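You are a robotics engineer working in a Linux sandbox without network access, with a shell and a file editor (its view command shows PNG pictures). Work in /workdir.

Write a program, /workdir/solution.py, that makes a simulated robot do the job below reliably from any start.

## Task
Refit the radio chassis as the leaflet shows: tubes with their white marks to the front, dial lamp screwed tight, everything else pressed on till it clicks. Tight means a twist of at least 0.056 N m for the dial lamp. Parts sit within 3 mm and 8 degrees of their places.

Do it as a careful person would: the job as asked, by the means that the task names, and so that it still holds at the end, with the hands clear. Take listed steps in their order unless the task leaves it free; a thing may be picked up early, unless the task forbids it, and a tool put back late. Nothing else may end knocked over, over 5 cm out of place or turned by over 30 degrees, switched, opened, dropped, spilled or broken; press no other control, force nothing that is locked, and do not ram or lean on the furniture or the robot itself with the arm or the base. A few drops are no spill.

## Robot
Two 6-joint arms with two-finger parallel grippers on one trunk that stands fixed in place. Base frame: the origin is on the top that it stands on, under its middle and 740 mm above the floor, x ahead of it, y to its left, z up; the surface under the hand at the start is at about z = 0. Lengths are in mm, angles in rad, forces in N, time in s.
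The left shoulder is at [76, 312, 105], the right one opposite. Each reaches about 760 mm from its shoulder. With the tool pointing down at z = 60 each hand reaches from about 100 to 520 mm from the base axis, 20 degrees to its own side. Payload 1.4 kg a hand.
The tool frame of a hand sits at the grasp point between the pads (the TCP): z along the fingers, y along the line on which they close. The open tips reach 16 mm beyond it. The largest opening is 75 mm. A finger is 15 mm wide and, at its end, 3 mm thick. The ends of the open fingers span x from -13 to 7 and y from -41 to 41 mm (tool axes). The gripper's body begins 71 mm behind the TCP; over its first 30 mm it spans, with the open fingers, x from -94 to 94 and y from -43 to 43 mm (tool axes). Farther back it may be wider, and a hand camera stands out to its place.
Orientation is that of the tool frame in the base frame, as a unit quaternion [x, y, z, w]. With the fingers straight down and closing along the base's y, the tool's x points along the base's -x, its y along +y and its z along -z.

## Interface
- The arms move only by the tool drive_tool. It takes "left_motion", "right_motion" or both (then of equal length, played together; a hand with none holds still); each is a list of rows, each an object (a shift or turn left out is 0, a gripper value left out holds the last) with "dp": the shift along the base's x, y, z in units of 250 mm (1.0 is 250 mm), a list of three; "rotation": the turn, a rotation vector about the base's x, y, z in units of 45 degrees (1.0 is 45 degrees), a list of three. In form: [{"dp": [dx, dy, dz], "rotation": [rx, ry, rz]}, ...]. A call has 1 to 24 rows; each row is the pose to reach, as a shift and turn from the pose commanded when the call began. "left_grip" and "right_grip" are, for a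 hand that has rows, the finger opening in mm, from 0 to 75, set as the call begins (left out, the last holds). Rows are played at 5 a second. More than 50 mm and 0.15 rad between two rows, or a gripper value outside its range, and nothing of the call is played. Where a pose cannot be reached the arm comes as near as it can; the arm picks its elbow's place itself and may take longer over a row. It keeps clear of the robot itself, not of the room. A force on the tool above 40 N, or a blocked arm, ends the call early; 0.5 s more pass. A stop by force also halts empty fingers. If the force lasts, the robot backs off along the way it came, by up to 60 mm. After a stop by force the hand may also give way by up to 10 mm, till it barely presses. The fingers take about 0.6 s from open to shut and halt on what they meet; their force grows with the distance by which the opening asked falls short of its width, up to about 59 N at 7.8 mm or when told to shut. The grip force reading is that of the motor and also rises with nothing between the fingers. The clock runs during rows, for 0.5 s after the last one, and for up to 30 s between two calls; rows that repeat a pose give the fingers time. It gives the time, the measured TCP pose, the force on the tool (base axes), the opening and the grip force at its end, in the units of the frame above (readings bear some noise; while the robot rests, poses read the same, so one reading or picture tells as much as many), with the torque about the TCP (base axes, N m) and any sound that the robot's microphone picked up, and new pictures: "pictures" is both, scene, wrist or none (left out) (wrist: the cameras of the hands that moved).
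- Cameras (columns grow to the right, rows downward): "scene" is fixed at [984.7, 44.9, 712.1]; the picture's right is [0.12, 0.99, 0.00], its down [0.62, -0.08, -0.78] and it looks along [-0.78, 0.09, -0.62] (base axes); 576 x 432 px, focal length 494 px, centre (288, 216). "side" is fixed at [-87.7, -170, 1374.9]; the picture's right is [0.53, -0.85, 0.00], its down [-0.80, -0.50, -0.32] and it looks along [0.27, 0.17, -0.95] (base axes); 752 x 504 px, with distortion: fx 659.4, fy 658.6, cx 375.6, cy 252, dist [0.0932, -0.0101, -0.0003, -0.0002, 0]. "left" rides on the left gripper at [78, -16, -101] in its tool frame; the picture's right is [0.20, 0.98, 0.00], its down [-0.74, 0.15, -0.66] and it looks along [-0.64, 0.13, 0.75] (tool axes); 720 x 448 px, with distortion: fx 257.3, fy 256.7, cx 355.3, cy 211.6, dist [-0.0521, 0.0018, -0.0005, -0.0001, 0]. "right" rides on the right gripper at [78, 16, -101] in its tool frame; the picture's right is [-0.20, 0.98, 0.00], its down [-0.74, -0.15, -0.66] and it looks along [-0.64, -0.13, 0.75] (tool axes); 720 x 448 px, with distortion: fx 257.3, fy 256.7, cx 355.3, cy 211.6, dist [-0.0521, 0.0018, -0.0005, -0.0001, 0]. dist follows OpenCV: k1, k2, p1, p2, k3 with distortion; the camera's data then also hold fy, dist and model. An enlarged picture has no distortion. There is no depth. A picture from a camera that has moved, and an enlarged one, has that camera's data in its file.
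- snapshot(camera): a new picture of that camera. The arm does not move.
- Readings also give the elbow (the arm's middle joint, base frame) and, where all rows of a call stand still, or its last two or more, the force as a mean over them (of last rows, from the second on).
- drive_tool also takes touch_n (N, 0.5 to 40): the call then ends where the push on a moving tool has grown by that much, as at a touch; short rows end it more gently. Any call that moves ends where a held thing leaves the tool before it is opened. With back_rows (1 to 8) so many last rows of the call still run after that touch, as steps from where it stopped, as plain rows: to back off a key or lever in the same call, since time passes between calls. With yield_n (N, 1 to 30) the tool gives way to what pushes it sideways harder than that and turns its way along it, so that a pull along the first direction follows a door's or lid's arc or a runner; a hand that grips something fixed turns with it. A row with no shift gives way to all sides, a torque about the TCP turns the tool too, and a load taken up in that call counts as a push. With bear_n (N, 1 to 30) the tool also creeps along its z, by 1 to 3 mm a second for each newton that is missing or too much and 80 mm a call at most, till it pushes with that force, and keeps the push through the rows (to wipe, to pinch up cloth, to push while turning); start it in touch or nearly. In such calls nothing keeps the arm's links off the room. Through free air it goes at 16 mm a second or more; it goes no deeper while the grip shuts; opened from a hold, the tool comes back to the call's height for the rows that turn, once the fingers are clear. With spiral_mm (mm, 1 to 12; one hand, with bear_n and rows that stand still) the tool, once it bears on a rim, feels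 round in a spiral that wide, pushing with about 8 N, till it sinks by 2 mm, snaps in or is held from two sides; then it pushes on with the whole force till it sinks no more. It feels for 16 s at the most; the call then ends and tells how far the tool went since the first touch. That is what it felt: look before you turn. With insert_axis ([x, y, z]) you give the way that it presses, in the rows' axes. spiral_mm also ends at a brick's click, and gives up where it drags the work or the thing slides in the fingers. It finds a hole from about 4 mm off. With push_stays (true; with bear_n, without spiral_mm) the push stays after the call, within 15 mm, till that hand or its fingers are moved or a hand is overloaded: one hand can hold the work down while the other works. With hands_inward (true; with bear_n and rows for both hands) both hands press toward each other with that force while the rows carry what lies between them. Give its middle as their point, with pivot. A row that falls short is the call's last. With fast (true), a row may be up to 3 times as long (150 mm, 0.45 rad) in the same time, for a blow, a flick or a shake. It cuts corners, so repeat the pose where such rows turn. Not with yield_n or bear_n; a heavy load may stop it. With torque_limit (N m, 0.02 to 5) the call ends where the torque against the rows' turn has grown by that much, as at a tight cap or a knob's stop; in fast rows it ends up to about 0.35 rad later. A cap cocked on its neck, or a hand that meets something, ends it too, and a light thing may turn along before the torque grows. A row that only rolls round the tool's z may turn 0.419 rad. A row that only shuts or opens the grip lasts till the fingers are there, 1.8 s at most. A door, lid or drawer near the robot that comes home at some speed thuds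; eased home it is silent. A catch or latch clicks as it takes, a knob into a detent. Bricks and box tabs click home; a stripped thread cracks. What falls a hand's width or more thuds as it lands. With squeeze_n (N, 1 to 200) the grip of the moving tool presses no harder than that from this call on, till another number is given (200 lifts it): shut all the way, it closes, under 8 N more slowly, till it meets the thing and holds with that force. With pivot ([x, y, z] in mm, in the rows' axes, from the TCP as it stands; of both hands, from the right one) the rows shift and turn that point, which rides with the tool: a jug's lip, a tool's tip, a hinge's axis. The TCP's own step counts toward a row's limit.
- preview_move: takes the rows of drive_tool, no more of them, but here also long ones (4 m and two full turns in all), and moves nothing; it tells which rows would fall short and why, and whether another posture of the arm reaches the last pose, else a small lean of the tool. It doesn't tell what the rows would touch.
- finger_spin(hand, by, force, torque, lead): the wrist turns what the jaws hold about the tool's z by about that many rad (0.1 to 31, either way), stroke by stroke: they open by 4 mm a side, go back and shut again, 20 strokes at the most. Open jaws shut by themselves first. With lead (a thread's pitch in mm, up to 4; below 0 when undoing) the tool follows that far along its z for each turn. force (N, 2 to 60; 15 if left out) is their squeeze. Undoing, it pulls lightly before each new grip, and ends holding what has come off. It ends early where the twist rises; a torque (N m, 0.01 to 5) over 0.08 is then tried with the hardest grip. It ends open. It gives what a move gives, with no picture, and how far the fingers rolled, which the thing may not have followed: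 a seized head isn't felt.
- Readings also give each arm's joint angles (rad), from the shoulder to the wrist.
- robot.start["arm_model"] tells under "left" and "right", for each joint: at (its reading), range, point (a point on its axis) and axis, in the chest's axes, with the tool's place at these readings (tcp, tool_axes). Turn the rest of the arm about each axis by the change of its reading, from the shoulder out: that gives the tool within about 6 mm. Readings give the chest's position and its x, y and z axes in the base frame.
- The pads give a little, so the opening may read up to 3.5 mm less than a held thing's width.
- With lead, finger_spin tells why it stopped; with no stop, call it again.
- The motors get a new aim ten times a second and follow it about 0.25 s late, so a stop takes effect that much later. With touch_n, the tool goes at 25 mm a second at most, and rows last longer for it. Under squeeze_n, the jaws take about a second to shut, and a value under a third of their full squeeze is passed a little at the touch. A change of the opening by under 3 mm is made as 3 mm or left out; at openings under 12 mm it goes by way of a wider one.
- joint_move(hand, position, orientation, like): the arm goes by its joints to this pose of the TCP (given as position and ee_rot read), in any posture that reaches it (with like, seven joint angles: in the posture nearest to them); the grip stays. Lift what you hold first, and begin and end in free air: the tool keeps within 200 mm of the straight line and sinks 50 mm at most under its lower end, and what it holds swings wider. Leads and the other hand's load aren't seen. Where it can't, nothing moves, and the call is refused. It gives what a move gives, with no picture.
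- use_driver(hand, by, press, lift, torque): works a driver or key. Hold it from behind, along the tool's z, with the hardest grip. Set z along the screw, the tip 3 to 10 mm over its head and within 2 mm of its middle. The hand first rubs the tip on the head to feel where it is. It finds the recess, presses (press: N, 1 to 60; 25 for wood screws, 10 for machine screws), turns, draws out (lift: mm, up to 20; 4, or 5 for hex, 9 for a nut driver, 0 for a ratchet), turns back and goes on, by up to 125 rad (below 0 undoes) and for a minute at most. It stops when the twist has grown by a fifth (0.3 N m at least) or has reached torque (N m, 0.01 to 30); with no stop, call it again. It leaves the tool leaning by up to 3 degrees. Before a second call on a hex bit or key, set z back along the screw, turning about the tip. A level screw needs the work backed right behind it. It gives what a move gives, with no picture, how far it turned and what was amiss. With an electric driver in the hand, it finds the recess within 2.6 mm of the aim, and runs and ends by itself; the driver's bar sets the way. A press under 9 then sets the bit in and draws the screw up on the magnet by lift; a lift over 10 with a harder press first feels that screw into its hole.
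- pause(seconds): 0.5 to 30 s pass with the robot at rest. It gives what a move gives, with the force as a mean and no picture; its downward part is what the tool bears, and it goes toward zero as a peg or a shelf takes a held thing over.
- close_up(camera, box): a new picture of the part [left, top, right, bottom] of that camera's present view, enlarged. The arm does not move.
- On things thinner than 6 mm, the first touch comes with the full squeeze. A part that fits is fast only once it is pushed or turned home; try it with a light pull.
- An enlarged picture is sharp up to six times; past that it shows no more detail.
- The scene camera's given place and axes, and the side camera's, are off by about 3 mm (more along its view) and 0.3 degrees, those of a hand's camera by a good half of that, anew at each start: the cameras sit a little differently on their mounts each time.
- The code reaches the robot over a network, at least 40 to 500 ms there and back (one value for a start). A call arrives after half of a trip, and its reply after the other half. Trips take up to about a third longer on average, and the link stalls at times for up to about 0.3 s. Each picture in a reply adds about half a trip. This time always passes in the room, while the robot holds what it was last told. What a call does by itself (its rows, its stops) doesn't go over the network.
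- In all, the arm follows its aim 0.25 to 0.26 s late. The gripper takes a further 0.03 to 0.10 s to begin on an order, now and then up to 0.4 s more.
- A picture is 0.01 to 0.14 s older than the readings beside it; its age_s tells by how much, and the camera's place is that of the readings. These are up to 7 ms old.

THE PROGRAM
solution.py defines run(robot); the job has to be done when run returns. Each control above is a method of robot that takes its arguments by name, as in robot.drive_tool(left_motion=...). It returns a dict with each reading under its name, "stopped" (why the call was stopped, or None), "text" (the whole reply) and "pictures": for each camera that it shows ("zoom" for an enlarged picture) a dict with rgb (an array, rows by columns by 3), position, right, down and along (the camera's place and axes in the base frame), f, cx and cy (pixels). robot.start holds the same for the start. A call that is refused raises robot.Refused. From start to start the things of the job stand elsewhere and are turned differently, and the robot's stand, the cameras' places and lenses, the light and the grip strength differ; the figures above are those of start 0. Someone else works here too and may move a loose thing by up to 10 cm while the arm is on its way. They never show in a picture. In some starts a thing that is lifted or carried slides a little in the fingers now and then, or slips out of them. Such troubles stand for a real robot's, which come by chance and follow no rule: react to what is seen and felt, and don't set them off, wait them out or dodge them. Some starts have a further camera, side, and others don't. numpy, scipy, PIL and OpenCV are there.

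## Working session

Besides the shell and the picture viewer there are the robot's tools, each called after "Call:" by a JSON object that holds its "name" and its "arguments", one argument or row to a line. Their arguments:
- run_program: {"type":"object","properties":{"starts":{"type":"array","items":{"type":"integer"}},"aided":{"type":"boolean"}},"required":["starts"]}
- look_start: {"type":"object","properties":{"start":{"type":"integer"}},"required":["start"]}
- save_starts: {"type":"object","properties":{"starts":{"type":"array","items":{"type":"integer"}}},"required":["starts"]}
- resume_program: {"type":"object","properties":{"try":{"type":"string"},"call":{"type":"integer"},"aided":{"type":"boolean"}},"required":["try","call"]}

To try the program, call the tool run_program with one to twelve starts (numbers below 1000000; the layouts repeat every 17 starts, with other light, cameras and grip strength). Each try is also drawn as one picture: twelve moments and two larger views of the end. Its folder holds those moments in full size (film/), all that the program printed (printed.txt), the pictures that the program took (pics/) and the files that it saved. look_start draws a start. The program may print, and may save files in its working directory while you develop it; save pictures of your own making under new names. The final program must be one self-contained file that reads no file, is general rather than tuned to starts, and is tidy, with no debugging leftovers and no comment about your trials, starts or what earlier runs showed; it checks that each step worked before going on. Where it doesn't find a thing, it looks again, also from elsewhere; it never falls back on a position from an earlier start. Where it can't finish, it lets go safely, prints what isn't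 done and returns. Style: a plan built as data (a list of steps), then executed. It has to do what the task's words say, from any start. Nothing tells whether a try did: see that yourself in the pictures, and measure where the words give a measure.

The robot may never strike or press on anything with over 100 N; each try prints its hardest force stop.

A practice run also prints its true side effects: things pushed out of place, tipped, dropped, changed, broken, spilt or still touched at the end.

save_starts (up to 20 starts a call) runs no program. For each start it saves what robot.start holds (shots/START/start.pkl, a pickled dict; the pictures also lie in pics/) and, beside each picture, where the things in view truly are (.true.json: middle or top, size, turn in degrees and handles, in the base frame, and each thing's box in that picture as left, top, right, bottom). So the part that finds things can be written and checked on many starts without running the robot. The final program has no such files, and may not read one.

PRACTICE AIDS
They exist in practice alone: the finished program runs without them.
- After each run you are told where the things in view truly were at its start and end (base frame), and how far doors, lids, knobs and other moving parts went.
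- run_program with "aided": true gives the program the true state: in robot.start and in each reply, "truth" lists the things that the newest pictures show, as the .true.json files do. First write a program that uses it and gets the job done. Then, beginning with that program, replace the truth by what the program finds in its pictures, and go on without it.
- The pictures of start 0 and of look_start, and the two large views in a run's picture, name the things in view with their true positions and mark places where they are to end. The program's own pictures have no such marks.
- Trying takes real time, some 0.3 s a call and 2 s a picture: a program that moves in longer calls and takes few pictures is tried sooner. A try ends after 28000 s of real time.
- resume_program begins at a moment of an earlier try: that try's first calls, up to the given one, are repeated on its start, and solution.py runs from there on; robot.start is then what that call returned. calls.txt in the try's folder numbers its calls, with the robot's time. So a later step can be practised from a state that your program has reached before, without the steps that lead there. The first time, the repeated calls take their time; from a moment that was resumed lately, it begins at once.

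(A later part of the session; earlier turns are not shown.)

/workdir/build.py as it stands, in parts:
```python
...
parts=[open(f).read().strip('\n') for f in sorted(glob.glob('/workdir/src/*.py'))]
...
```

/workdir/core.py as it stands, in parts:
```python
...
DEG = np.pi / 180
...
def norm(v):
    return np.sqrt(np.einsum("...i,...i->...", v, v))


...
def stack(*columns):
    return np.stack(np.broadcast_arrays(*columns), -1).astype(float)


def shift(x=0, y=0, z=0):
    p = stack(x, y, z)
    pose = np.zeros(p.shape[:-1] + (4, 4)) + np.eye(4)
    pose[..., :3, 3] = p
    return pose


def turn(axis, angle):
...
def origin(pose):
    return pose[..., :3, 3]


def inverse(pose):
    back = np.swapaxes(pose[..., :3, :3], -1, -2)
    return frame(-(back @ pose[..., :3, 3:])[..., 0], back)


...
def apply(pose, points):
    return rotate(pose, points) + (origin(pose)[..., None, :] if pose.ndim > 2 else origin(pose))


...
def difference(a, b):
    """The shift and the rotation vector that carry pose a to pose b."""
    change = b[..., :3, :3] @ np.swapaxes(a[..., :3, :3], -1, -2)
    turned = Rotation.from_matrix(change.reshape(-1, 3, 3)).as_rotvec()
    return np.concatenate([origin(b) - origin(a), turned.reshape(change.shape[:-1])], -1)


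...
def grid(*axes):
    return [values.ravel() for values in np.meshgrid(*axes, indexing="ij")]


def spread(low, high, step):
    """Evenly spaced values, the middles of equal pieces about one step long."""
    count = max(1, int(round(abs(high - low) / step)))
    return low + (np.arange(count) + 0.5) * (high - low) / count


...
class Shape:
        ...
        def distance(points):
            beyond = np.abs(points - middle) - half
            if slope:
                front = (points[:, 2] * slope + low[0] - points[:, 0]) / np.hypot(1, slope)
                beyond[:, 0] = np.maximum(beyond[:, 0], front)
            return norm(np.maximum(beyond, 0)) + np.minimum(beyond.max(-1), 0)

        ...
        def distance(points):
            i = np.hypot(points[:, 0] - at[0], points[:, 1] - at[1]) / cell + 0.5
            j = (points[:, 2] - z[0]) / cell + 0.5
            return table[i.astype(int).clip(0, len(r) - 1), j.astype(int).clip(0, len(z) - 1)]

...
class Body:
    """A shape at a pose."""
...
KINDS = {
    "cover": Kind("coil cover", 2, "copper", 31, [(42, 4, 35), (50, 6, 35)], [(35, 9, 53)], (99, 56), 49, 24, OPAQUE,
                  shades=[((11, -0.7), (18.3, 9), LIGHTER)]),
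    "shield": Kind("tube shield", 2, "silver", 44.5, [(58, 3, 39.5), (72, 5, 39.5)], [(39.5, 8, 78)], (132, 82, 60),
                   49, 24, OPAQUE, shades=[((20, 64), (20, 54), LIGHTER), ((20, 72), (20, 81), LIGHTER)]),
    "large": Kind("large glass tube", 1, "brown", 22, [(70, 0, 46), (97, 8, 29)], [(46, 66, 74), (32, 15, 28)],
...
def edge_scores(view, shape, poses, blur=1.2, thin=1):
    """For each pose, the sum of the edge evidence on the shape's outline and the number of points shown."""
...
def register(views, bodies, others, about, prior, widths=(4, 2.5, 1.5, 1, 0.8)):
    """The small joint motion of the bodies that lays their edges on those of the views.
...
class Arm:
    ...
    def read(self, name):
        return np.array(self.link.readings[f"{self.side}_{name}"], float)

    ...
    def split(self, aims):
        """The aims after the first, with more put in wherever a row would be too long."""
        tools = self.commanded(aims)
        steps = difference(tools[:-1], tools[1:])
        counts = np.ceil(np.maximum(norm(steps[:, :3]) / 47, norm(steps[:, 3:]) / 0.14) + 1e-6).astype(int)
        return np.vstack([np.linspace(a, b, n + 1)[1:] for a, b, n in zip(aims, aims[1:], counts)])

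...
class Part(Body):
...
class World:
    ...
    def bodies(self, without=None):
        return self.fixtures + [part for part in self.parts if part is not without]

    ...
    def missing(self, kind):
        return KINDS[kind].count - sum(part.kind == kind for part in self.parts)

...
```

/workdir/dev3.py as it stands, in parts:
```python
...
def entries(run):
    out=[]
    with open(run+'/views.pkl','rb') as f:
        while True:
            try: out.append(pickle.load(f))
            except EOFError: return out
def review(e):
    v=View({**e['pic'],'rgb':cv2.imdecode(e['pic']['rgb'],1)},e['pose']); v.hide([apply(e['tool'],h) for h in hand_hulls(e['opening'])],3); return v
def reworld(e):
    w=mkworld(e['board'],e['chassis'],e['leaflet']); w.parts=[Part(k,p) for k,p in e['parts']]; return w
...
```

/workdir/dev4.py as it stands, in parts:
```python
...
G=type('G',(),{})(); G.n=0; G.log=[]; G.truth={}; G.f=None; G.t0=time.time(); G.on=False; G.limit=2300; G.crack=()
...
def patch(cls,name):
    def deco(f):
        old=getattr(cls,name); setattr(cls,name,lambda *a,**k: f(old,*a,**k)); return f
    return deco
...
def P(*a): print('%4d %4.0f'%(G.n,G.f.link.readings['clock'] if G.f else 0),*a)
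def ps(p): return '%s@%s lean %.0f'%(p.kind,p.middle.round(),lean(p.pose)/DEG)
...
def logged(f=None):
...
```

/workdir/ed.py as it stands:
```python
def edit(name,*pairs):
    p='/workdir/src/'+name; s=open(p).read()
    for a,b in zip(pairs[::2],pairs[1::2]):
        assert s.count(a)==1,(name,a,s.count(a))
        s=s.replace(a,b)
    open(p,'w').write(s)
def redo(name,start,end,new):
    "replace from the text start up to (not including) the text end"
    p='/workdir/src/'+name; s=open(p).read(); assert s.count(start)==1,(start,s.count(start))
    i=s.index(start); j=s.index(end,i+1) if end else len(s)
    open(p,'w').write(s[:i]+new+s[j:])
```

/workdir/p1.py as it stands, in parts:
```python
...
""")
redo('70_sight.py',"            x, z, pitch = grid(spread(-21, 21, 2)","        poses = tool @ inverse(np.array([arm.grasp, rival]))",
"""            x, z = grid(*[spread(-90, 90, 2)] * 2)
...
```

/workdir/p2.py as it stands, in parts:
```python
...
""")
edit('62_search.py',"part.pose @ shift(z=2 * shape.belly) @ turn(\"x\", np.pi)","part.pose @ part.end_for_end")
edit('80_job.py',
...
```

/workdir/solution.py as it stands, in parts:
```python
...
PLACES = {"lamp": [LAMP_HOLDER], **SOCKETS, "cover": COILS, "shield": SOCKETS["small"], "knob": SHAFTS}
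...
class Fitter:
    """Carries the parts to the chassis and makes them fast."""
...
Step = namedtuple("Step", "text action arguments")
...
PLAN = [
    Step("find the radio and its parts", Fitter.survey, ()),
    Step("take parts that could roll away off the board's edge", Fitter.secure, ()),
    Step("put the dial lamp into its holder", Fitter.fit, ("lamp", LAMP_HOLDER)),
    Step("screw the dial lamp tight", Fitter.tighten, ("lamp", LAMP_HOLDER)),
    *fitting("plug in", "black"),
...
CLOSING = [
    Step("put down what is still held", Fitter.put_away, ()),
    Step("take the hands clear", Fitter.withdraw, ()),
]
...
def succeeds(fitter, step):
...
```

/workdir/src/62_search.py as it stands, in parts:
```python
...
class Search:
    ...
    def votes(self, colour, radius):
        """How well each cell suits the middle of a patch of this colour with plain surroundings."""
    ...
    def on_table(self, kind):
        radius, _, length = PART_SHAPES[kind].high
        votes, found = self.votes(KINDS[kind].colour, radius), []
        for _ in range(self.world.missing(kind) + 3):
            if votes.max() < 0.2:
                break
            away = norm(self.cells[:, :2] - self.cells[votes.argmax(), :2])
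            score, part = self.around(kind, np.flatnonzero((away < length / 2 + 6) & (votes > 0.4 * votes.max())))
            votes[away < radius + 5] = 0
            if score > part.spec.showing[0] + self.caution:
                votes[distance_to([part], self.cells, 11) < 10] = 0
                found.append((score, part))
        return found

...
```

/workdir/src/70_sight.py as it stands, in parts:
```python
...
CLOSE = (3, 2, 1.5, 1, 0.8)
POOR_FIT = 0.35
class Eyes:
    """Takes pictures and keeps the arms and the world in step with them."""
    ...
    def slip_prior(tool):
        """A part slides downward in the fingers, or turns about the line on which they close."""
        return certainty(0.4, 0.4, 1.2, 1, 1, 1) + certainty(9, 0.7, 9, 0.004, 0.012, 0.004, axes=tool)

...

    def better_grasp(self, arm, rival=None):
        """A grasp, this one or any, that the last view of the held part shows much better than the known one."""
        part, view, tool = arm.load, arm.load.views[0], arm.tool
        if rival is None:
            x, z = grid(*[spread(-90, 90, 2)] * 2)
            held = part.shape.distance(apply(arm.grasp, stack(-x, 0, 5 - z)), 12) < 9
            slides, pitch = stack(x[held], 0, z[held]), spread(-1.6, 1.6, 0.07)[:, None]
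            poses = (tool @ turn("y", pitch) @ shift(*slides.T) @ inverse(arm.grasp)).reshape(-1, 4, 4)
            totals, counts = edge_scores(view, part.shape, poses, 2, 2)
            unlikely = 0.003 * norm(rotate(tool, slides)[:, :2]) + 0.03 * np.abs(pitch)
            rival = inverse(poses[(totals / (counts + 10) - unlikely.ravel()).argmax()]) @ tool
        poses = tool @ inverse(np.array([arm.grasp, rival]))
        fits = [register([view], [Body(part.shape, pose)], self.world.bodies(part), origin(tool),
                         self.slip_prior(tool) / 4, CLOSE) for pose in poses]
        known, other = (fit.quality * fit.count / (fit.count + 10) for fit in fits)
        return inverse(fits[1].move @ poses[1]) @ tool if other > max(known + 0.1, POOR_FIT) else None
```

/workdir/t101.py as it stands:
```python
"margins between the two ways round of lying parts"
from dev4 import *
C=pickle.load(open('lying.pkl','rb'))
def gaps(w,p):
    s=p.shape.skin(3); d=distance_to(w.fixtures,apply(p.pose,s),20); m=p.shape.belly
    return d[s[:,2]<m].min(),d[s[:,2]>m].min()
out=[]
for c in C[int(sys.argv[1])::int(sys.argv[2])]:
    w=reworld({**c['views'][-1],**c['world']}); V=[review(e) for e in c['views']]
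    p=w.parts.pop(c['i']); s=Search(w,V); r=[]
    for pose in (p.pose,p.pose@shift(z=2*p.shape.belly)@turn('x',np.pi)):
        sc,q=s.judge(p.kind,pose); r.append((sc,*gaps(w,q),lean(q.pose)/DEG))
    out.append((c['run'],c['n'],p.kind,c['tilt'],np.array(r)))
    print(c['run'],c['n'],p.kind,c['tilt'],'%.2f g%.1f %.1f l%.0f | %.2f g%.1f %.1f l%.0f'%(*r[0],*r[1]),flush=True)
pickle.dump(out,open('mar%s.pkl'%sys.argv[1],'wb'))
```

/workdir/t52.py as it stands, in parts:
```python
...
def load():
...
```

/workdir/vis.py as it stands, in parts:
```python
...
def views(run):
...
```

```bash
cd /workdir; cat x1.txt x2.txt | cut -c1-130 | grep -v "lamp 0.3\|lamp 0.2" | grep -vE "art2015 (7..|69.)"
```

```text
start54 228 black 0.35>0.50 n55 moved [  2.   1. -10.] turn 1 [-0. -0. -7.] z116 tilt 1 yaw 4.0
start54 230 black 0.33>0.48 n56 moved [ 2.  0. -9.] turn 1 [-0. -0. -7.] z128 tilt 1 yaw 0.0
start63 540 shield 0.20>0.68 n78 moved [ 37. -10.  13.] turn 62 [ 37. -10.  13.] z122 tilt 62 yaw 190.0
start63 543 shield 0.21>0.65 n77 moved [37. -9. 14.] turn 62 [37. -9. 13.] z78 tilt 63 yaw 190.0
start63 633 shield 0.33>0.65 n82 moved [ -0.   0. -12.] turn 13 [ -2.  -0. -12.] z59 tilt 78 yaw 253.0
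start63 635 shield 0.32>0.65 n82 moved [ -0.   0. -12.] turn 13 [ -1.   0. -12.] z72 tilt 78 yaw 248.0
art2009 511 cover 0.33>0.53 n46 moved [ 1. -4.  1.] turn 6 [ 1. -5. -2.] z133 tilt 162 yaw 51.0
art2009 513 cover 0.37>0.52 n46 moved [  3. -11.   5.] turn 9 [ 1. -5. -2.] z148 tilt 161 yaw 49.0
art2009 534 cover 0.34>0.50 n45 moved [ 1. -4.  1.] turn 3 [ 3. -6. -1.] z137 tilt 157 yaw 59.0
art2009 538 cover 0.37>0.50 n45 moved [ 1. -5.  1.] turn 6 [ 3. -6. -1.] z133 tilt 156 yaw 59.0
art2009 547 cover 0.27>0.34 n44 moved [-0. -0.  0.] turn 0 [  3. -12.   3.] z132 tilt 148 yaw 63.0
art2009 562 cover 0.24>0.35 n45 moved [-0.  0.  0.] turn 0 [-11.   0.   5.] z91 tilt 141 yaw -39.0
art2009 564 cover 0.26>0.31 n44 moved [-0.  0.  0.] turn 0 [-11.   1.   3.] z106 tilt 140 yaw -40.0
art2009 566 cover 0.32>0.33 n44 moved [-0.  0.  0.] turn 0 [-10.  -0.   5.] z85 tilt 141 yaw -39.0
art2009 569 cover 0.24>0.33 n45 moved [0. 0. 0.] turn 0 [-12.  -0.   5.] z52 tilt 141 yaw -39.0
art2009 571 cover 0.31>0.37 n44 moved [0. 0. 0.] turn 0 [-12.  -1.   4.] z66 tilt 140 yaw -40.0
art2009 573 cover 0.26>0.35 n45 moved [0. 0. 0.] turn 0 [-12.   1.   5.] z52 tilt 140 yaw -39.0
art2009 575 cover 0.31>0.36 n44 moved [0. 0. 0.] turn 0 [-11.   0.   4.] z66 tilt 140 yaw -40.0
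art2009 577 cover 0.25>0.32 n44 moved [0. 0. 0.] turn 0 [-11.  -0.   4.] z50 tilt 140 yaw -39.0
art2015 322 small 0.38>0.50 n49 moved [ -1.   2. -18.] turn 2 [ 0. -1. -2.] z106 tilt 1 yaw 1.0
art2015 687 shield 0.25>0.68 n73 moved [  0.   2. -37.] turn 6 [ -1.   1. -38.] z59 tilt 10 yaw 149.0
art2017 598 shield 0.31>0.33 n77 moved [ 0. -0.  0.] turn 0 [21. -2.  2.] z108 tilt 19 yaw 261.0
art2017 601 shield 0.28>0.72 n77 moved [19. -1.  4.] turn 20 [21. -2.  2.] z63 tilt 19 yaw 261.0
art2017 603 shield 0.27>0.68 n78 moved [18. -2.  4.] turn 19 [21. -4.  2.] z72 tilt 20 yaw 257.0
start65 647 shield 0.43>0.60 n58 moved [-5.  1.  2.] turn 5 [-7.  2.  2.] z111 tilt 7 yaw -70.0
start65 649 shield 0.38>0.56 n58 moved [35. -2. 51.] turn 66 [-7.  1.  2.] z125 tilt 7 yaw -73.0
start79 365 small 0.45>0.56 n49 moved [ -5.   1. -37.] turn 2 [-0.  0.  0.] z106 tilt 1 yaw 1.0
tart129 382 small 0.43>0.54 n49 moved [ -2.   1. -38.] turn 2 [-0.  1. -0.] z105 tilt 1 yaw 0.0
art2007 383 cover 0.16>0.62 n100 moved [ -2.   0. -20.] turn 45 [ -3.   1. -25.] z44 tilt 55 yaw 42.0
art2007 385 cover 0.17>0.54 n101 moved [ -2.   0. -20.] turn 45 [ -3.   0. -24.] z58 tilt 55 yaw 38.0
```

```bash
cd /workdir && cat > p4.py <<'E'
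from ed import *
redo('70_sight.py',"    def better_grasp(self, arm, rival=None):",None,
'''    def better_grasp(self, arm, rival=None):
        """A grasp, this one or any, that the last view of the held part shows much better than the known one."""
        def travel(poses):
            return norm(apply(poses, ends) - apply(part.pose, ends)).mean(-1)

        part, view, tool = arm.load, arm.load.views[0], arm.tool
        ends = stack(0, 0, (0, part.shape.high[2]))
        if rival is None:
            x, z = grid(*[spread(-90, 90, 2)] * 2)
            held = part.shape.distance(apply(arm.grasp, stack(-x, 0, 5 - z)), 12) < 9
            turned = tool @ turn("y", spread(-1.6, 1.6, 0.07))
            poses = (turned[:, None] @ shift(x[held], 0, z[held]) @ inverse(arm.grasp)).reshape(-1, 4, 4)
            totals, counts = edge_scores(view, part.shape, poses, 2, 2)
            rivals = poses[(totals / (counts + 10) - np.outer((0.001, 0.003, 0.008), travel(poses))).argmax(1)]
        else:
            rivals = [tool @ inverse(rival)]
        options = []
        for pose, handicap in [(part.pose, 0), *[(pose, min(0.1 + 0.004 * travel(pose), 0.25)) for pose in rivals]]:
            fit = register([view], [Body(part.shape, pose)], self.world.bodies(part), origin(tool),
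                           self.slip_prior(tool) / 4, CLOSE)
            score = fit.quality * fit.count / (fit.count + 10)
            if not handicap or score > POOR_FIT:
                options.append((score - handicap, inverse(fit.move @ pose) @ tool if handicap else None))
        return max(options, key=lambda option: option[0])[1]
''')
E
python3 p4.py && python3 build.py; cat > t104.py <<'E'
from dev4 import *
class A: pass
R=[]; old=core.register
def reg(*a,**k): R.append(old(*a,**k)); return R[-1]
core.register=reg
for run,ns in {'022_start54':(228,230),'022_start63':(540,543,633,635),'029_start2015':(687,690,322),'029_start2017':(598,601,603),'022_start65':(647,649),'029_start2007':(383,385),'022_start79':(365,),'026_start129':(382,)}.items():
    LL=open('runs/'+run+'/log.txt').read().split('\n')
    for e in entries('runs/'+run):
        if e['n'] not in ns: continue
        w=reworld(e); v=review(e); p=w.parts[e['load']]
        L=[l for l in LL if l.split()[:1]==[str(e['n'])] and ' fit ' in l]
        a=A(); a.load=p; a.tool=e['tool']; a.grasp=inverse(p.pose)@a.tool; p.views=[v]; R.clear(); t=time.process_time()
        g=Eyes(None,w).better_grasp(a)
        q=Part(p.kind,a.tool@inverse(g if g is not None else a.grasp)); print(run[-7:],e['n'],p.kind,['%.2f'%(f.quality*f.count/(f.count+10)) for f in R],'moved',(q.middle-p.middle).round(),'turn %.0f'%(norm(difference(p.pose,q.pose)[3:])/DEG),L[0].split(' T')[-1].strip() if L else '','%.1fs'%(time.process_time()-t),flush=True)
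E
python3 t104.py
```

```text
start54 228 black ['0.35', '0.50', '0.49', '0.49'] moved [-1. -1. -6.] turn 2 [-0. -0. -7.] z116 tilt 1 yaw 4.0 0.9s
start54 230 black ['0.33', '0.48', '0.48', '0.43'] moved [ 2.  0. -9.] turn 1 [-0. -0. -7.] z128 tilt 1 yaw 0.0 0.8s
start63 540 shield ['0.20', '0.68', '0.68', '0.22'] moved [ 37. -10.  13.] turn 62 [ 37. -10.  13.] z122 tilt 62 yaw 190.0 1.7s
start63 543 shield ['0.21', '0.65', '0.65', '0.25'] moved [36. -9. 14.] turn 62 [37. -9. 13.] z78 tilt 63 yaw 190.0 1.7s
start63 633 shield ['0.33', '0.65', '0.65', '0.63'] moved [ -0.   0. -12.] turn 13 [ -2.  -0. -12.] z59 tilt 78 yaw 253.0 1.7s
start63 635 shield ['0.32', '0.65', '0.65', '0.63'] moved [ -0.   0. -12.] turn 13 [ -1.   0. -12.] z72 tilt 78 yaw 248.0 1.8s
art2015 322 small ['0.38', '0.55', '0.49', '0.40'] moved [0. 0. 0.] turn 0 [ 0. -1. -2.] z106 tilt 1 yaw 1.0 1.0s
art2015 687 shield ['0.25', '0.68', '0.68', '0.15'] moved [ -1.  -3. -36.] turn 14 [ -1.   1. -38.] z59 tilt 10 yaw 149.0 1.8s
art2015 690 shield ['0.31', '0.42', '0.62', '0.20'] moved [ -1.   6. -35.] turn 6 [ -2.   7. -37.] z46 tilt 4 yaw 151.0 1.7s
art2017 598 shield ['0.31', '0.66', '0.33', '0.30'] moved [19. -1.  4.] turn 19 [21. -2.  2.] z108 tilt 19 yaw 261.0 1.6s
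art2017 601 shield ['0.28', '0.72', '0.72', '0.72'] moved [19. -1.  4.] turn 20 [21. -2.  2.] z63 tilt 19 yaw 261.0 1.6s
art2017 603 shield ['0.27', '0.69', '0.68', '0.68'] moved [19. -2.  3.] turn 19 [21. -4.  2.] z72 tilt 20 yaw 257.0 1.7s
start65 647 shield ['0.43', '0.60', '0.60', '0.60'] moved [-5.  1.  2.] turn 5 [-7.  2.  2.] z111 tilt 7 yaw -70.0 1.7s
start65 649 shield ['0.38', '0.56', '0.51', '0.51'] moved [-7.  1.  2.] turn 10 [-7.  1.  2.] z125 tilt 7 yaw -73.0 1.8s
art2007 383 cover ['0.16', '0.62', '0.62', '0.62'] moved [ -2.   0. -20.] turn 45 [ -3.   1. -25.] z44 tilt 55 yaw 42.0 1.3s
art2007 385 cover ['0.17', '0.54', '0.54', '0.33'] moved [ -2.   0. -20.] turn 45 [ -3.   0. -24.] z58 tilt 55 yaw 38.0 1.4s
start79 365 small ['0.45', '0.59', '0.45', '0.43'] moved [ 0. -0.  0.] turn 0 [-0.  0.  0.] z106 tilt 1 yaw 1.0 1.0s
tart129 382 small ['0.43', '0.41', '0.48', '0.42'] moved [ 0. -0. -0.] turn 0 [-0.  1. -0.] z105 tilt 1 yaw 0.0 0.9s
```

```bash
cd /workdir && cat > p5.py <<'E'
from ed import *
edit('70_sight.py',
"""            return norm(apply(poses, ends) - apply(part.pose, ends)).mean(-1)

""","""            return norm(apply(poses, ends) - apply(part.pose, ends)).mean(-1)

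        def shown(pose):
            fit = register([view], [Body(part.shape, pose)], self.world.bodies(part), origin(tool),
                           self.slip_prior(tool) / 4, CLOSE)
            return fit.quality * fit.count / (fit.count + 10), fit.move @ pose

""")
redo('70_sight.py',"        options = []\n",None,
'''        grasp, best = None, shown(part.pose)[0]
        for score, pose in map(shown, rivals):
            merit = score - min(0.1 + 0.004 * travel(pose), 0.25)
            if score > POOR_FIT and merit > best:
                grasp, best = inverse(pose) @ tool, merit
        return grasp
''')
E
python3 p5.py && python3 build.py; python3 t104.py | cut -c1-110 > x1.txt & python3 t47.py 029_start2006 029_start2017 022_start62 026_start132 026_start128 026_start124 > x2.txt; wait; cat x1.txt x2.txt; (python3 t101.py 0 2 > m0.txt & python3 t101.py 1 2 > m1.txt; wait); cat m0.txt m1.txt | awk '{d=$5-$10; if(d<0.11) print}'; cat m0.txt m1.txt | sort -k5 -n | head -8
```

```text
start54 228 black ['0.35', '0.50', '0.49', '0.49'] moved [-1. -1. -6.] turn 2 [-0. -0. -7.] z116 tilt 1 yaw 4.
start54 230 black ['0.33', '0.48', '0.48', '0.43'] moved [ 2.  0. -9.] turn 1 [-0. -0. -7.] z128 tilt 1 yaw 0.
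start63 540 shield ['0.20', '0.68', '0.68', '0.22'] moved [ 37. -10.  13.] turn 62 [ 37. -10.  13.] z122 tilt 
start63 543 shield ['0.21', '0.65', '0.65', '0.25'] moved [36. -9. 14.] turn 62 [37. -9. 13.] z78 tilt 63 yaw 
start63 633 shield ['0.33', '0.65', '0.65', '0.63'] moved [ -0.   0. -12.] turn 13 [ -2.  -0. -12.] z59 tilt 7
start63 635 shield ['0.32', '0.65', '0.65', '0.63'] moved [ -0.   0. -12.] turn 13 [ -1.   0. -12.] z72 tilt 7
art2015 322 small ['0.38', '0.55', '0.49', '0.40'] moved [0. 0. 0.] turn 0 [ 0. -1. -2.] z106 tilt 1 yaw 1.0 1
art2015 687 shield ['0.25', '0.68', '0.68', '0.15'] moved [ -1.  -3. -36.] turn 14 [ -1.   1. -38.] z59 tilt 1
art2015 690 shield ['0.31', '0.42', '0.62', '0.20'] moved [ -1.   6. -35.] turn 6 [ -2.   7. -37.] z46 tilt 4 
art2017 598 shield ['0.31', '0.66', '0.33', '0.30'] moved [19. -1.  4.] turn 19 [21. -2.  2.] z108 tilt 19 yaw
art2017 601 shield ['0.28', '0.72', '0.72', '0.72'] moved [19. -1.  4.] turn 20 [21. -2.  2.] z63 tilt 19 yaw 
art2017 603 shield ['0.27', '0.69', '0.68', '0.68'] moved [19. -2.  3.] turn 19 [21. -4.  2.] z72 tilt 20 yaw 
start65 647 shield ['0.43', '0.60', '0.60', '0.60'] moved [-5.  1.  2.] turn 5 [-7.  2.  2.] z111 tilt 7 yaw -
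start65 649 shield ['0.38', '0.56', '0.51', '0.51'] moved [-7.  1.  2.] turn 10 [-7.  1.  2.] z125 tilt 7 yaw 
art2007 383 cover ['0.16', '0.62', '0.62', '0.62'] moved [ -2.   0. -20.] turn 45 [ -3.   1. -25.] z44 tilt 55
art2007 385 cover ['0.17', '0.54', '0.54', '0.33'] moved [ -2.   0. -20.] turn 45 [ -3.   0. -24.] z58 tilt 55
start79 365 small ['0.45', '0.59', '0.45', '0.43'] moved [ 0. -0.  0.] turn 0 [-0.  0.  0.] z106 tilt 1 yaw 1.
tart129 382 small ['0.43', '0.41', '0.48', '0.42'] moved [ 0. -0. -0.] turn 0 [-0.  1. -0.] z105 tilt 1 yaw 0.
art2006 cov 1.14 cov 1.08 shi 1.04 shi 0.97 shi 0.44!(d378 l32/90) larR 0.71 smaR 0.73 smaR 0.74 blaR 1.00 blaR 1.04 lam 1.14 lam 0.62!(d567 l97/85) lam 0.64!(d635 l94/85) kno 1.04 kno 1.04 kno 0.77 MISS {}
art2017 cov 0.98 cov 1.06 cov 0.32!(d32 l86/89) cov 0.15!(d32 l91/89) shi 1.05 shi 0.94 shi 0.60!(d273 l28/91) larR 0.73 smaR 0.70 smaR 0.70 blaR 1.04 blaR 1.06 lam 0.55!(d494 l81/84) lam 0.63!(d568 l91/84) lam 0.64!(d619 l75/84) lam 0.41!(d620 l101/84) kno 1.04 kno 1.01 kno 1.01 kno 0.50!(d315 l166/0) MISS {'lamp': 1}
start62 cov 0.92 cov 1.11 shi 1.12 shi 1.07 shi 0.36!(d863 l94/91) larR 0.69 smaR 0.71 smaR 0.69 blaR 1.00 blaR 0.96 lam 0.71!(d489 l85/84) lam 0.65!(d571 l87/84) lam 0.68!(d621 l94/84) lam 0.47!(d625 l96/84) kno 1.04 kno 1.03 kno 0.97 kno 0.72!(d498 l14/0) MISS {'lamp': 1}
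tart132 cov 1.12 cov 1.02 shi 0.77!(d36 l171/101) shi 0.81 shi 0.60!(d13 l96/101) shi 0.44!(d21 l91/101) larR 0.65 smaR 0.66 smaR 0.67 blaR 1.03 blaR 1.04 lamR 0.83 kno 0.97 kno 0.92 kno 0.35!(d375 l99/0) MISS {'knob': 1}
tart128 cov 1.09 cov 1.03 shi 1.03 shi 0.79 larR 0.71 smaR 0.75 smaR 0.72 blaR 1.02 blaR 1.02 lamR 0.83 kno 0.93 kno 1.00 kno 1.00 kno 0.38!(d546 l84/0) MISS {}
tart124 cov 1.03 cov 0.90 cov 0.41!(d382 l89/90) shi 0.83 shi 0.67!(d11 l90/90) shi 0.96 shi 0.44!(d363 l33/90) shi 0.47!(d351 l28/90) larR 0.66 smaR 0.66 smaR 0.67 blaR 1.02 blaR 1.08 lamR 0.89 kno 0.87!(d9 l167/33) kno 0.85 kno 0.87 kno 0.31!(d406 l77/0) kno 0.47!(d404 l37/0) MISS {}
021_start35 522 shield 91 1.04 g2.1 2.4 l90 | 0.97 g1.4 2.4 l86
021_start48 471 shield 80 0.67 g-2.6 5.0 l91 | 1.09 g-0.1 0.0 l81
022_start55 34 shield 101 0.89 g0.8 2.4 l100 | 0.82 g-0.9 0.8 l76
022_start79 61 shield 91 1.09 g0.0 -0.0 l90 | 0.99 g-0.6 0.1 l86
025_start26 89 cover 90 0.96 g-3.2 1.6 l83 | 1.12 g0.4 1.0 l90
026_start123 34 shield 101 0.97 g0.6 2.0 l101 | 0.88 g-1.9 0.2 l76
026_start126 353 cover 90 0.97 g-2.8 2.2 l82 | 1.16 g1.4 1.4 l91
026_start128 373 cover 90 1.02 g-0.0 0.8 l90 | 0.92 g-2.2 1.2 l85
026_start130 611 shield 90 0.92 g-2.8 0.3 l86 | 1.09 g0.1 0.2 l90
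029_start2009 431 cover 90 0.93 g-3.6 0.7 l83 | 1.09 g-0.4 0.2 l90
029_start2015 402 cover 90 1.02 g-3.7 0.5 l84 | 1.17 g-0.5 0.3 l90
029_start2017 59 shield 91 1.10 g0.1 0.1 l90 | 1.00 g-0.5 0.1 l86
029_start2020 563 shield 90 1.06 g-0.0 0.3 l90 | 0.96 g-2.0 0.7 l87
021_start117 340 cover 91 0.93 g-1.8 0.2 l84 | 0.91 g-0.1 -0.2 l91
021_start42 514 shield 89 0.99 g0.4 0.7 l89 | 0.89 g-1.5 0.9 l87
021_start45 60 shield 91 1.06 g0.0 0.0 l90 | 0.96 g-0.7 -0.0 l86
026_start132 466 shield 100 0.97 g0.5 2.1 l100 | 0.87 g-1.7 0.6 l76
026_start133 574 shield 90 1.03 g-0.3 0.3 l89 | 0.93 g-1.8 0.5 l87
029_start2015 368 cover 90 0.97 g-2.7 1.9 l83 | 1.14 g0.7 1.2 l90
029_start2015 418 cover 90 1.02 g-4.0 0.3 l84 | 1.16 g-0.6 0.2 l90
021_start48 471 shield 80 0.67 g-2.6 5.0 l91 | 1.09 g-0.1 0.0 l81
025_start46 101 lamp 84 0.82 g-0.4 -0.5 l87 | 0.58 g-4.6 -0.3 l91
022_start55 34 shield 101 0.89 g0.8 2.4 l100 | 0.82 g-0.9 0.8 l76
026_start130 611 shield 90 0.92 g-2.8 0.3 l86 | 1.09 g0.1 0.2 l90
021_start117 340 cover 91 0.93 g-1.8 0.2 l84 | 0.91 g-0.1 -0.2 l91
029_start2009 431 cover 90 0.93 g-3.6 0.7 l83 | 1.09 g-0.4 0.2 l90
021_start44 58 shield 89 0.95 g1.8 1.3 l90 | 0.76 g-0.7 2.1 l87
022_start65 635 shield 81 0.96 g0.4 0.4 l80 | 0.56 g-2.5 5.6 l91
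```

```bash
cd /workdir && cat > p6.py <<'E'
from ed import *
edit('62_search.py',
"""        votes, found = self.votes(KINDS[kind].colour, radius), []
        for _ in range(self.world.missing(kind) + 3):
            if votes.max() < 0.2:
                break
""","""        votes, found, missing = self.votes(KINDS[kind].colour, radius), [], self.world.missing(kind)
        for tried in range(missing + 7):
            if votes.max() < 0.2 or (tried > missing + 2 and len(found) >= missing):
                break
""")
E
python3 p6.py && python3 build.py; (python3 t47.py 029_start2017 022_start62 022_start61 022_start51 > x1.txt & python3 t47.py 029_start2006 026_start130 026_start119 029_start2016 > x2.txt; wait); cat x1.txt x2.txt | sed 's/.*blaR//'; cat dropsol2.py; cat devsol.py; cat t76.py
```

```text
 1.06 lam 0.55!(d494 l81/84) lam 0.63!(d568 l91/84) lam 0.64!(d619 l75/84) lam 0.41!(d620 l101/84) lam 1.08 kno 1.04 kno 1.01 kno 1.01 kno 0.50!(d315 l166/0) MISS {}
 0.96 lam 0.71!(d489 l85/84) lam 0.65!(d571 l87/84) lam 0.68!(d621 l94/84) lam 0.47!(d625 l96/84) lam 1.06 kno 1.04 kno 1.03 kno 0.97 MISS {}
 1.04 lam 1.13 lam 0.74!(d251 l29/85) lam 0.72!(d671 l86/85) lam 0.77!(d671 l86/85) kno 1.06 kno 1.06 kno 0.99 kno 0.51!(d365 l23/22) kno 0.54!(d323 l172/0) kno 0.58!(d344 l18/0) MISS {}
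 1.00 lam 0.64!(d634 l90/85) lam 1.14 lam 0.66!(d567 l92/85) kno 1.05 kno 1.04 kno 0.84 kno 0.58!(d125 l178/0) MISS {}
 1.04 lam 1.14 lam 0.62!(d567 l97/85) lam 0.64!(d635 l94/85) kno 1.04 kno 1.04 kno 0.77 MISS {}
 1.03 lam 0.64!(d571 l87/84) lam 0.68!(d488 l85/84) lam 0.68!(d622 l93/84) lam 1.09 kno 1.07 kno 1.02 kno 0.99 kno 0.24!(d403 l75/0) kno 0.37!(d223 l178/0) kno 0.48!(d244 l73/0) MISS {}
 1.01 lam 0.65!(d635 l92/85) lam 0.63!(d573 l96/85) lam 0.54!(d338 l92/85) lam 0.60!(d713 l91/85) lam 1.17 kno 1.06 kno 1.04 kno 0.81 kno 0.66!(d370 l32/0) kno 0.44!(d149 l176/0) MISS {}
 1.03 lam 0.61!(d669 l86/85) lam 0.76!(d248 l36/85) lam 0.54!(d657 l84/85) lam 1.04 kno 1.08 kno 1.03 kno 1.06 kno 0.25!(d359 l92/22) kno 0.42!(d341 l10/0) MISS {}
import sys,os; os.environ['OMP_NUM_THREADS']=os.environ['OPENBLAS_NUM_THREADS']='1'; sys.path.insert(0,'/workdir')
from dev4 import *
G.drops={137:[('black',0,25,0),('small',0,30,8),('knob',0,30,0)],
138:[('lamp',0,25,0),('black',1,30,12),('shield',0,40,0)],
139:[('small',1,25,0),('large',0,30,10),('knob',1,40,10)],
140:[('lamp',0,35,10),('small',0,45,25),('cover',0,40,10)],
141:[('large',0,25,0),('black',0,45,25),('knob',2,20,0)],
142:[('black',0,12,0),('small',1,30,15),('shield',1,20,0)],
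143:[('lamp',0,30,25),('large',0,45,25),('cover',1,15,0)],
146:[('lamp',0,30,0),('black',1,30,6),('small',0,12,0)]}
G.limit=1400
run=logged(dropping_at_lift)
import sys,os; os.environ['OMP_NUM_THREADS']=os.environ['OPENBLAS_NUM_THREADS']='1'; sys.path.insert(0,'/workdir')
from dev4 import *
run=logged()
"summary of a batch: big errors at hover, repeated attempts, odd texts"
import sys,glob,re,numpy as np
for run in sorted(glob.glob('runs/%s_*'%sys.argv[1])):
    L=open(run+'/log.txt').read().split('\n'); out=[]; kind=None; n=0
    for l in L:
        m=re.search(r'fit (\w+) q',l)
        if m: kind=m.group(1)
        if 'DELIVER' in l: n=0
        if ' hover ' in l:
            m=re.search(r'T\[(.*?)\]',l)
            if m:
                d=np.array(m.group(1).split(),float)
                if np.abs(d).max()>2.5: out.append('%s:%s%s'%(l.split()[0],kind,d.astype(int).tolist()))
        if re.search(r' press (6|2) ',l):
            n+=1
            if n>1: out.append('%s:RETRY%d-%s'%(l.split()[0],n,kind))
        if 'Setback in' in l: out.append('<%s>'%l.split("': ")[1][:60])
        if 'leant' in l or 'SLID' in l or 'DOUBT' in l or 'Traceback' in l or 'pop' in l or 'crack' in l or 'thud' in l: out.append('{%s}'%' '.join(l.split()[:8]))
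    t=[l.split()[1] for l in L if re.match(r' *\d+ +\d+ ',l)][-1]
    print(run[5:],'t',t,'carries',sum('TAKE' in l for l in L),L[-3][:40],'|',' '.join(out)[:int(sys.argv[2]) if len(sys.argv)>2 else 500])
```

```bash
cd /workdir && cat > flipsol.py <<'E'
import sys,os; os.environ['OMP_NUM_THREADS']=os.environ['OPENBLAS_NUM_THREADS']='1'; sys.path.insert(0,'/workdir')
from dev4 import *
def flipping(robot):
    "dev scenario: a lying can is believed end for end"
    f=Fitter(robot); G.pending=False
    @patch(Scout,'inspect')
    def _(old,s,part):
        old(s,part)
        if G.pending and part.inspected and abs(part.pose[2,2])<.5:
            G.pending=False; part.pose=part.pose@part.end_for_end; P('FLIPPED',ps(part))
    for s in PLAN[:2]: core.succeeds(f,s)
    core.ATTEMPTS=5; res=[]
    for kind,i,flip in [('small',0,0),('cover',0,1),('cover',1,1),('shield',0,1)]:
        G.pending=flip; ok=core.succeeds(f,Step(kind,Fitter.fit,(kind,PLACES[kind][i]))); res.append('%s:%s'%(kind,ok)); P('RESULT',res[-1])
        if not ok: core.succeeds(f,CLOSING[0])
    print(*res)
G.limit=1500
run=logged(flipping)
E
cp flipsol.py solution.py
```

```text
(no output)
```

Call:
{"name": "run_program", "arguments": {
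  "starts": [2024,2025,2027,2029,2031,2038],
  "aided": true
}}

```text
start 2024: the program ran to its end; ended at 755 s after 384 calls; force stops 0; side effects: none; picture: runs/030_start2024/film.png
truly, at the start (base frame, mm): radio chassis middle [359.0, 127.0, 57.0], turned -89.0 degrees; large glass tube middle [418.0, 498.0, 67.0], turned -89.0 degrees; small glass tube middle [419.0, 433.0, 53.0], turned -69.0 degrees; small glass tube middle [420.0, 368.0, 53.0], turned -104.0 degrees; black metal tube middle [343.0, 497.0, 44.0], turned -114.0 degrees; black metal tube middle [344.0, 432.0, 44.0], turned -79.0 degrees; silver tube shield middle [474.0, -249.0, 28.0], turned 48.0 degrees; silver tube shield middle [352.0, -276.0, 29.0], turned 52.0 degrees; copper coil cover middle [229.0, 16.0, 27.0], turned -76.0 degrees; copper coil cover middle [339.0, -117.0, 27.0], turned 103.0 degrees; cream knob middle [432.0, -181.0, 19.0], turned 109.0 degrees; cream knob middle [263.0, -214.0, 19.0], turned 42.0 degrees; cream knob middle [122.0, -188.0, 10.0], turned 159.0 degrees; dial lamp middle [269.0, 406.0, 33.0], turned -89.0 degrees; brown felt board middle [347.0, 127.0, 13.0], turned -89.0 degrees; radio leaflet middle [608.0, 92.0, 133.0], turned -88.0 degrees
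truly, at the end (base frame, mm): radio chassis middle [359.0, 127.0, 57.0], turned -89.0 degrees; large glass tube middle [418.0, 498.0, 67.0], turned -89.0 degrees; small glass tube middle [419.0, 433.0, 53.0], turned -69.0 degrees; small glass tube middle [352.0, 2.0, 91.0], turned -90.0 degrees; black metal tube middle [343.0, 497.0, 44.0], turned -114.0 degrees; black metal tube middle [344.0, 432.0, 44.0], turned -79.0 degrees; silver tube shield middle [474.0, -249.0, 28.0], turned 48.0 degrees; silver tube shield middle [352.0, 2.0, 94.0], turned -176.0 degrees; copper coil cover middle [418.0, 84.0, 80.0], turned 44.0 degrees; copper coil cover middle [419.0, -24.0, 80.0], turned -28.0 degrees; cream knob middle [432.0, -181.0, 19.0], turned 109.0 degrees; cream knob middle [263.0, -214.0, 19.0], turned 42.0 degrees; cream knob middle [122.0, -188.0, 10.0], turned 159.0 degrees; dial lamp middle [269.0, 407.0, 33.0], turned -89.0 degrees; brown felt board middle [347.0, 127.0, 13.0], turned -89.0 degrees; radio leaflet middle [608.0, 92.0, 133.0], turned -88.0 degrees
1 setbacks | small:True cover:True cover:True shield:True | real 1444 cpu 172

start 2025: the program ran to its end; ended at 1230 s after 600 calls; force stops 0; side effects: none; picture: runs/030_start2025/film.png
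truly, at the start (base frame, mm): radio chassis middle [367.0, 138.0, 57.0], turned -91.0 degrees; large glass tube middle [439.0, 506.0, 67.0], turned -91.0 degrees; small glass tube middle [437.0, 441.0, 53.0], turned -71.0 degrees; small glass tube middle [436.0, 376.0, 53.0], turned -106.0 degrees; black metal tube middle [364.0, 508.0, 44.0], turned -116.0 degrees; black metal tube middle [362.0, 443.0, 44.0], turned -81.0 degrees; silver tube shield middle [375.0, -220.0, 29.0], turned 108.0 degrees; silver tube shield middle [450.0, -273.0, 28.0], turned 150.0 degrees; copper coil cover middle [425.0, -94.0, 27.0], turned 126.0 degrees; copper coil cover middle [225.0, -81.0, 27.0], turned 69.0 degrees; cream knob middle [273.0, -274.0, 19.0], turned 101.0 degrees; cream knob middle [170.0, -181.0, 10.0], turned 56.0 degrees; cream knob middle [237.0, -208.0, 19.0], turned 177.0 degrees; dial lamp middle [287.0, 420.0, 33.0], turned -91.0 degrees; brown felt board middle [355.0, 138.0, 13.0], turned -91.0 degrees; radio leaflet middle [618.0, 159.0, 133.0], turned -93.0 degrees
truly, at the end (base frame, mm): radio chassis middle [367.0, 138.0, 57.0], turned -91.0 degrees; large glass tube middle [439.0, 507.0, 67.0], turned -91.0 degrees; small glass tube middle [437.0, 442.0, 53.0], turned -71.0 degrees; small glass tube middle [354.0, 14.0, 92.0], turned -92.0 degrees; black metal tube middle [364.0, 508.0, 44.0], turned -116.0 degrees; black metal tube middle [363.0, 444.0, 44.0], turned -81.0 degrees; silver tube shield middle [375.0, -220.0, 29.0], turned 108.0 degrees; silver tube shield middle [355.0, 14.0, 94.0], turned 135.0 degrees; copper coil cover middle [421.0, -15.0, 80.0], turned 45.0 degrees; copper coil cover middle [423.0, 93.0, 80.0],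 turned 158.0 degrees; cream knob middle [273.0, -273.0, 19.0], turned 101.0 degrees; cream knob middle [170.0, -181.0, 10.0], turned 56.0 degrees; cream knob middle [236.0, -207.0, 19.0], turned 177.0 degrees; dial lamp middle [287.0, 420.0, 33.0], turned -91.0 degrees; brown felt board middle [355.0, 139.0, 13.0], turned -91.0 degrees; radio leaflet middle [618.0, 159.0, 133.0], turned -93.0 degrees
5 setbacks | small:True cover:True cover:True shield:True | real 2417 cpu 247

start 2027: the program ran to its end; ended at 517 s after 276 calls; force stops 0; side effects: none; picture: runs/030_start2027/film.png
truly, at the start (base frame, mm): radio chassis middle [302.0, 131.0, 57.0], turned -90.0 degrees; large glass tube middle [365.0, 500.0, 67.0], turned -90.0 degrees; small glass tube middle [365.0, 435.0, 53.0], turned -70.0 degrees; small glass tube middle [365.0, 370.0, 53.0], turned -105.0 degrees; black metal tube middle [290.0, 500.0, 44.0], turned -115.0 degrees; black metal tube middle [290.0, 435.0, 44.0], turned -80.0 degrees; silver tube shield middle [428.0, -83.0, 27.0], turned 50.0 degrees; silver tube shield middle [346.0, -270.0, 29.0], turned -16.0 degrees; copper coil cover middle [421.0, -224.0, 27.0], turned 135.0 degrees; copper coil cover middle [358.0, -95.0, 27.0], turned 39.0 degrees; cream knob middle [190.0, -120.0, 19.0], turned 160.0 degrees; cream knob middle [186.0, -253.0, 19.0], turned 86.0 degrees; cream knob middle [78.0, -150.0, 10.0], turned 4.0 degrees; dial lamp middle [215.0, 410.0, 33.0], turned -90.0 degrees; brown felt board middle [290.0, 130.0, 13.0], turned -90.0 degrees
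truly, at the end (base frame, mm): radio chassis middle [302.0, 131.0, 57.0], turned -90.0 degrees; large glass tube middle [365.0, 500.0, 67.0], turned -90.0 degrees; small glass tube middle [365.0, 435.0, 53.0], turned -70.0 degrees; small glass tube middle [293.0, 6.0, 91.0], turned -90.0 degrees; black metal tube middle [290.0, 500.0, 44.0], turned -115.0 degrees; black metal tube middle [290.0, 435.0, 44.0], turned -80.0 degrees; silver tube shield middle [474.0, -96.0, 20.0], turned 22.0 degrees; silver tube shield middle [294.0, 6.0, 94.0], turned -45.0 degrees; copper coil cover middle [360.0, 87.0, 80.0], turned 15.0 degrees; copper coil cover middle [360.0, -21.0, 80.0], turned -34.0 degrees; cream knob middle [183.0, -123.0, 19.0], turned 160.0 degrees; cream knob middle [186.0, -253.0, 19.0], turned 86.0 degrees; cream knob middle [78.0, -150.0, 10.0], turned 4.0 degrees; dial lamp middle [215.0, 410.0, 33.0], turned -90.0 degrees; brown felt board middle [290.0, 130.0, 13.0], turned -90.0 degrees; radio leaflet middle [574.0, 178.0, 133.0], turned -91.0 degrees
1 setbacks | small:True cover:True cover:True shield:True | real 1009 cpu 97

start 2029: the program ran to its end; ended at 809 s after 357 calls; force stops 0; side effects: none; picture: runs/030_start2029/film.png
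truly, at the start (base frame, mm): radio chassis middle [364.0, 84.0, 57.0], turned -89.0 degrees; large glass tube middle [421.0, 455.0, 67.0], turned -89.0 degrees; small glass tube middle [422.0, 390.0, 53.0], turned -69.0 degrees; small glass tube middle [423.0, 325.0, 53.0], turned -104.0 degrees; black metal tube middle [346.0, 453.0, 44.0], turned -114.0 degrees; black metal tube middle [347.0, 388.0, 44.0], turned -79.0 degrees; silver tube shield middle [239.0, -43.0, 28.0], turned 18.0 degrees; silver tube shield middle [354.0, -245.0, 29.0], turned -126.0 degrees; copper coil cover middle [500.0, -207.0, 24.0], turned 54.0 degrees; copper coil cover middle [285.0, -186.0, 27.0], turned -151.0 degrees; cream knob middle [403.0, -292.0, 19.0], turned 131.0 degrees; cream knob middle [234.0, -291.0, 19.0], turned -146.0 degrees; cream knob middle [239.0, -197.0, 19.0], turned 105.0 degrees; dial lamp middle [272.0, 362.0, 33.0], turned -89.0 degrees; brown felt board middle [352.0, 84.0, 13.0], turned -89.0 degrees; radio leaflet middle [615.0, 103.0, 133.0], turned -91.0 degrees
truly, at the end (base frame, mm): radio chassis middle [364.0, 84.0, 57.0], turned -89.0 degrees; large glass tube middle [421.0, 455.0, 67.0], turned -89.0 degrees; small glass tube middle [422.0, 390.0, 53.0], turned -69.0 degrees; small glass tube middle [358.0, -41.0, 91.0], turned -89.0 degrees; black metal tube middle [346.0, 453.0, 44.0], turned -114.0 degrees; black metal tube middle [347.0, 388.0, 44.0], turned -79.0 degrees; silver tube shield middle [239.0, -43.0, 28.0], turned 18.0 degrees; silver tube shield middle [358.0, -41.0, 94.0], turned -121.0 degrees; copper coil cover middle [423.0, 41.0, 80.0], turned -150.0 degrees; copper coil cover middle [425.0, -67.0, 80.0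], turned 33.0 degrees; cream knob middle [403.0, -292.0, 19.0], turned 131.0 degrees; cream knob middle [234.0, -291.0, 19.0], turned -146.0 degrees; cream knob middle [239.0, -197.0, 19.0], turned 105.0 degrees; dial lamp middle [272.0, 362.0, 33.0], turned -89.0 degrees; brown felt board middle [352.0, 84.0, 13.0], turned -89.0 degrees; radio leaflet middle [615.0, 103.0, 133.0], turned -91.0 degrees
0 setbacks | small:True cover:True cover:True shield:True | real 1491 cpu 107

start 2031: the program ran to its end; ended at 796 s after 355 calls; force stops 0; side effects: none; picture: runs/030_start2031/film.png
truly, at the start (base frame, mm): radio chassis middle [352.0, -70.0, 57.0], turned -90.0 degrees; large glass tube middle [415.0, 300.0, 67.0], turned -90.0 degrees; small glass tube middle [415.0, 235.0, 53.0], turned -70.0 degrees; small glass tube middle [415.0, 170.0, 53.0], turned -105.0 degrees; black metal tube middle [340.0, 300.0, 44.0], turned -115.0 degrees; black metal tube middle [340.0, 235.0, 44.0], turned -80.0 degrees; silver tube shield middle [605.0, -403.0, 20.0], turned 24.0 degrees; silver tube shield middle [219.0, -242.0, 29.0], turned 27.0 degrees; copper coil cover middle [308.0, -511.0, 18.0], turned -81.0 degrees; copper coil cover middle [461.0, -322.0, 27.0], turned 23.0 degrees; cream knob middle [281.0, -290.0, 19.0], turned 38.0 degrees; cream knob middle [202.0, -389.0, 16.0], turned 110.0 degrees; cream knob middle [130.0, -437.0, 10.0], turned 0.0 degrees; dial lamp middle [265.0, 210.0, 33.0], turned -90.0 degrees; brown felt board middle [340.0, -70.0, 13.0], turned -90.0 degrees; radio leaflet middle [608.0, -23.0, 133.0], turned -88.0 degrees
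truly, at the end (base frame, mm): radio chassis middle [352.0, -70.0, 57.0], turned -90.0 degrees; large glass tube middle [415.0, 300.0, 67.0], turned -90.0 degrees; small glass tube middle [415.0, 235.0, 53.0], turned -70.0 degrees; small glass tube middle [343.0, -195.0, 91.0], turned -90.0 degrees; black metal tube middle [340.0, 300.0, 44.0], turned -115.0 degrees; black metal tube middle [340.0, 235.0, 44.0], turned -80.0 degrees; silver tube shield middle [605.0, -403.0, 20.0], turned 24.0 degrees; silver tube shield middle [344.0, -195.0, 94.0], turned -119.0 degrees; copper coil cover middle [410.0, -114.0, 80.0], turned -170.0 degrees; copper coil cover middle [410.0, -222.0, 80.0], turned -104.0 degrees; cream knob middle [281.0, -290.0, 19.0], turned 38.0 degrees; cream knob middle [202.0, -389.0, 16.0], turned 109.0 degrees; cream knob middle [130.0, -437.0, 10.0], turned 0.0 degrees; dial lamp middle [265.0, 210.0, 33.0], turned -90.0 degrees; brown felt board middle [340.0, -70.0, 13.0], turned -90.0 degrees; radio leaflet middle [608.0, -23.0, 133.0], turned -88.0 degrees
1 setbacks | small:True cover:True cover:True shield:True | real 1471 cpu 173

start 2038: the program ran to its end; ended at 977 s after 405 calls; force stops 0; side effects: none; picture: runs/030_start2038/film.png
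truly, at the start (base frame, mm): radio chassis middle [350.0, 236.0, 57.0], turned -89.0 degrees; large glass tube middle [415.0, 600.0, 67.0], turned -90.0 degrees; small glass tube middle [415.0, 535.0, 53.0], turned -70.0 degrees; small glass tube middle [415.0, 470.0, 53.0], turned -105.0 degrees; black metal tube middle [340.0, 600.0, 44.0], turned -115.0 degrees; black metal tube middle [340.0, 535.0, 44.0], turned -80.0 degrees; silver tube shield middle [473.0, -112.0, 28.0], turned 49.0 degrees; silver tube shield middle [433.0, -40.0, 29.0], turned -7.0 degrees; copper coil cover middle [332.0, -110.0, 27.0], turned -155.0 degrees; copper coil cover middle [440.0, -173.0, 27.0], turned 157.0 degrees; cream knob middle [269.0, -30.0, 19.0], turned 119.0 degrees; cream knob middle [110.0, -149.0, 10.0], turned -124.0 degrees; cream knob middle [232.0, -148.0, 19.0], turned -84.0 degrees; dial lamp middle [265.0, 510.0, 33.0], turned -90.0 degrees; brown felt board middle [340.0, 230.0, 13.0], turned -90.0 degrees
truly, at the end (base frame, mm): radio chassis middle [350.0, 236.0, 57.0], turned -89.0 degrees; large glass tube middle [415.0, 600.0, 67.0], turned -90.0 degrees; small glass tube middle [415.0, 535.0, 53.0], turned -70.0 degrees; small glass tube middle [344.0, 111.0, 91.0], turned -89.0 degrees; black metal tube middle [340.0, 600.0, 44.0], turned -115.0 degrees; black metal tube middle [340.0, 535.0, 44.0], turned -80.0 degrees; silver tube shield middle [344.0, 111.0, 94.0], turned -180.0 degrees; silver tube shield middle [433.0, -40.0, 29.0], turned -7.0 degrees; copper coil cover middle [409.0, 193.0, 80.0], turned 134.0 degrees; copper coil cover middle [410.0, 85.0, 80.0], turned 70.0 degrees; cream knob middle [268.0, -28.0, 19.0], turned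 120.0 degrees; cream knob middle [110.0, -149.0, 10.0], turned -124.0 degrees; cream knob middle [232.0, -148.0, 19.0], turned -84.0 degrees; dial lamp middle [265.0, 510.0, 33.0], turned -90.0 degrees; brown felt board middle [340.0, 230.0, 13.0], turned -90.0 degrees; radio leaflet middle [625.0, 242.0, 133.0], turned -91.0 degrees
1 setbacks | small:True cover:True cover:True shield:True | real 1713 cpu 201
```

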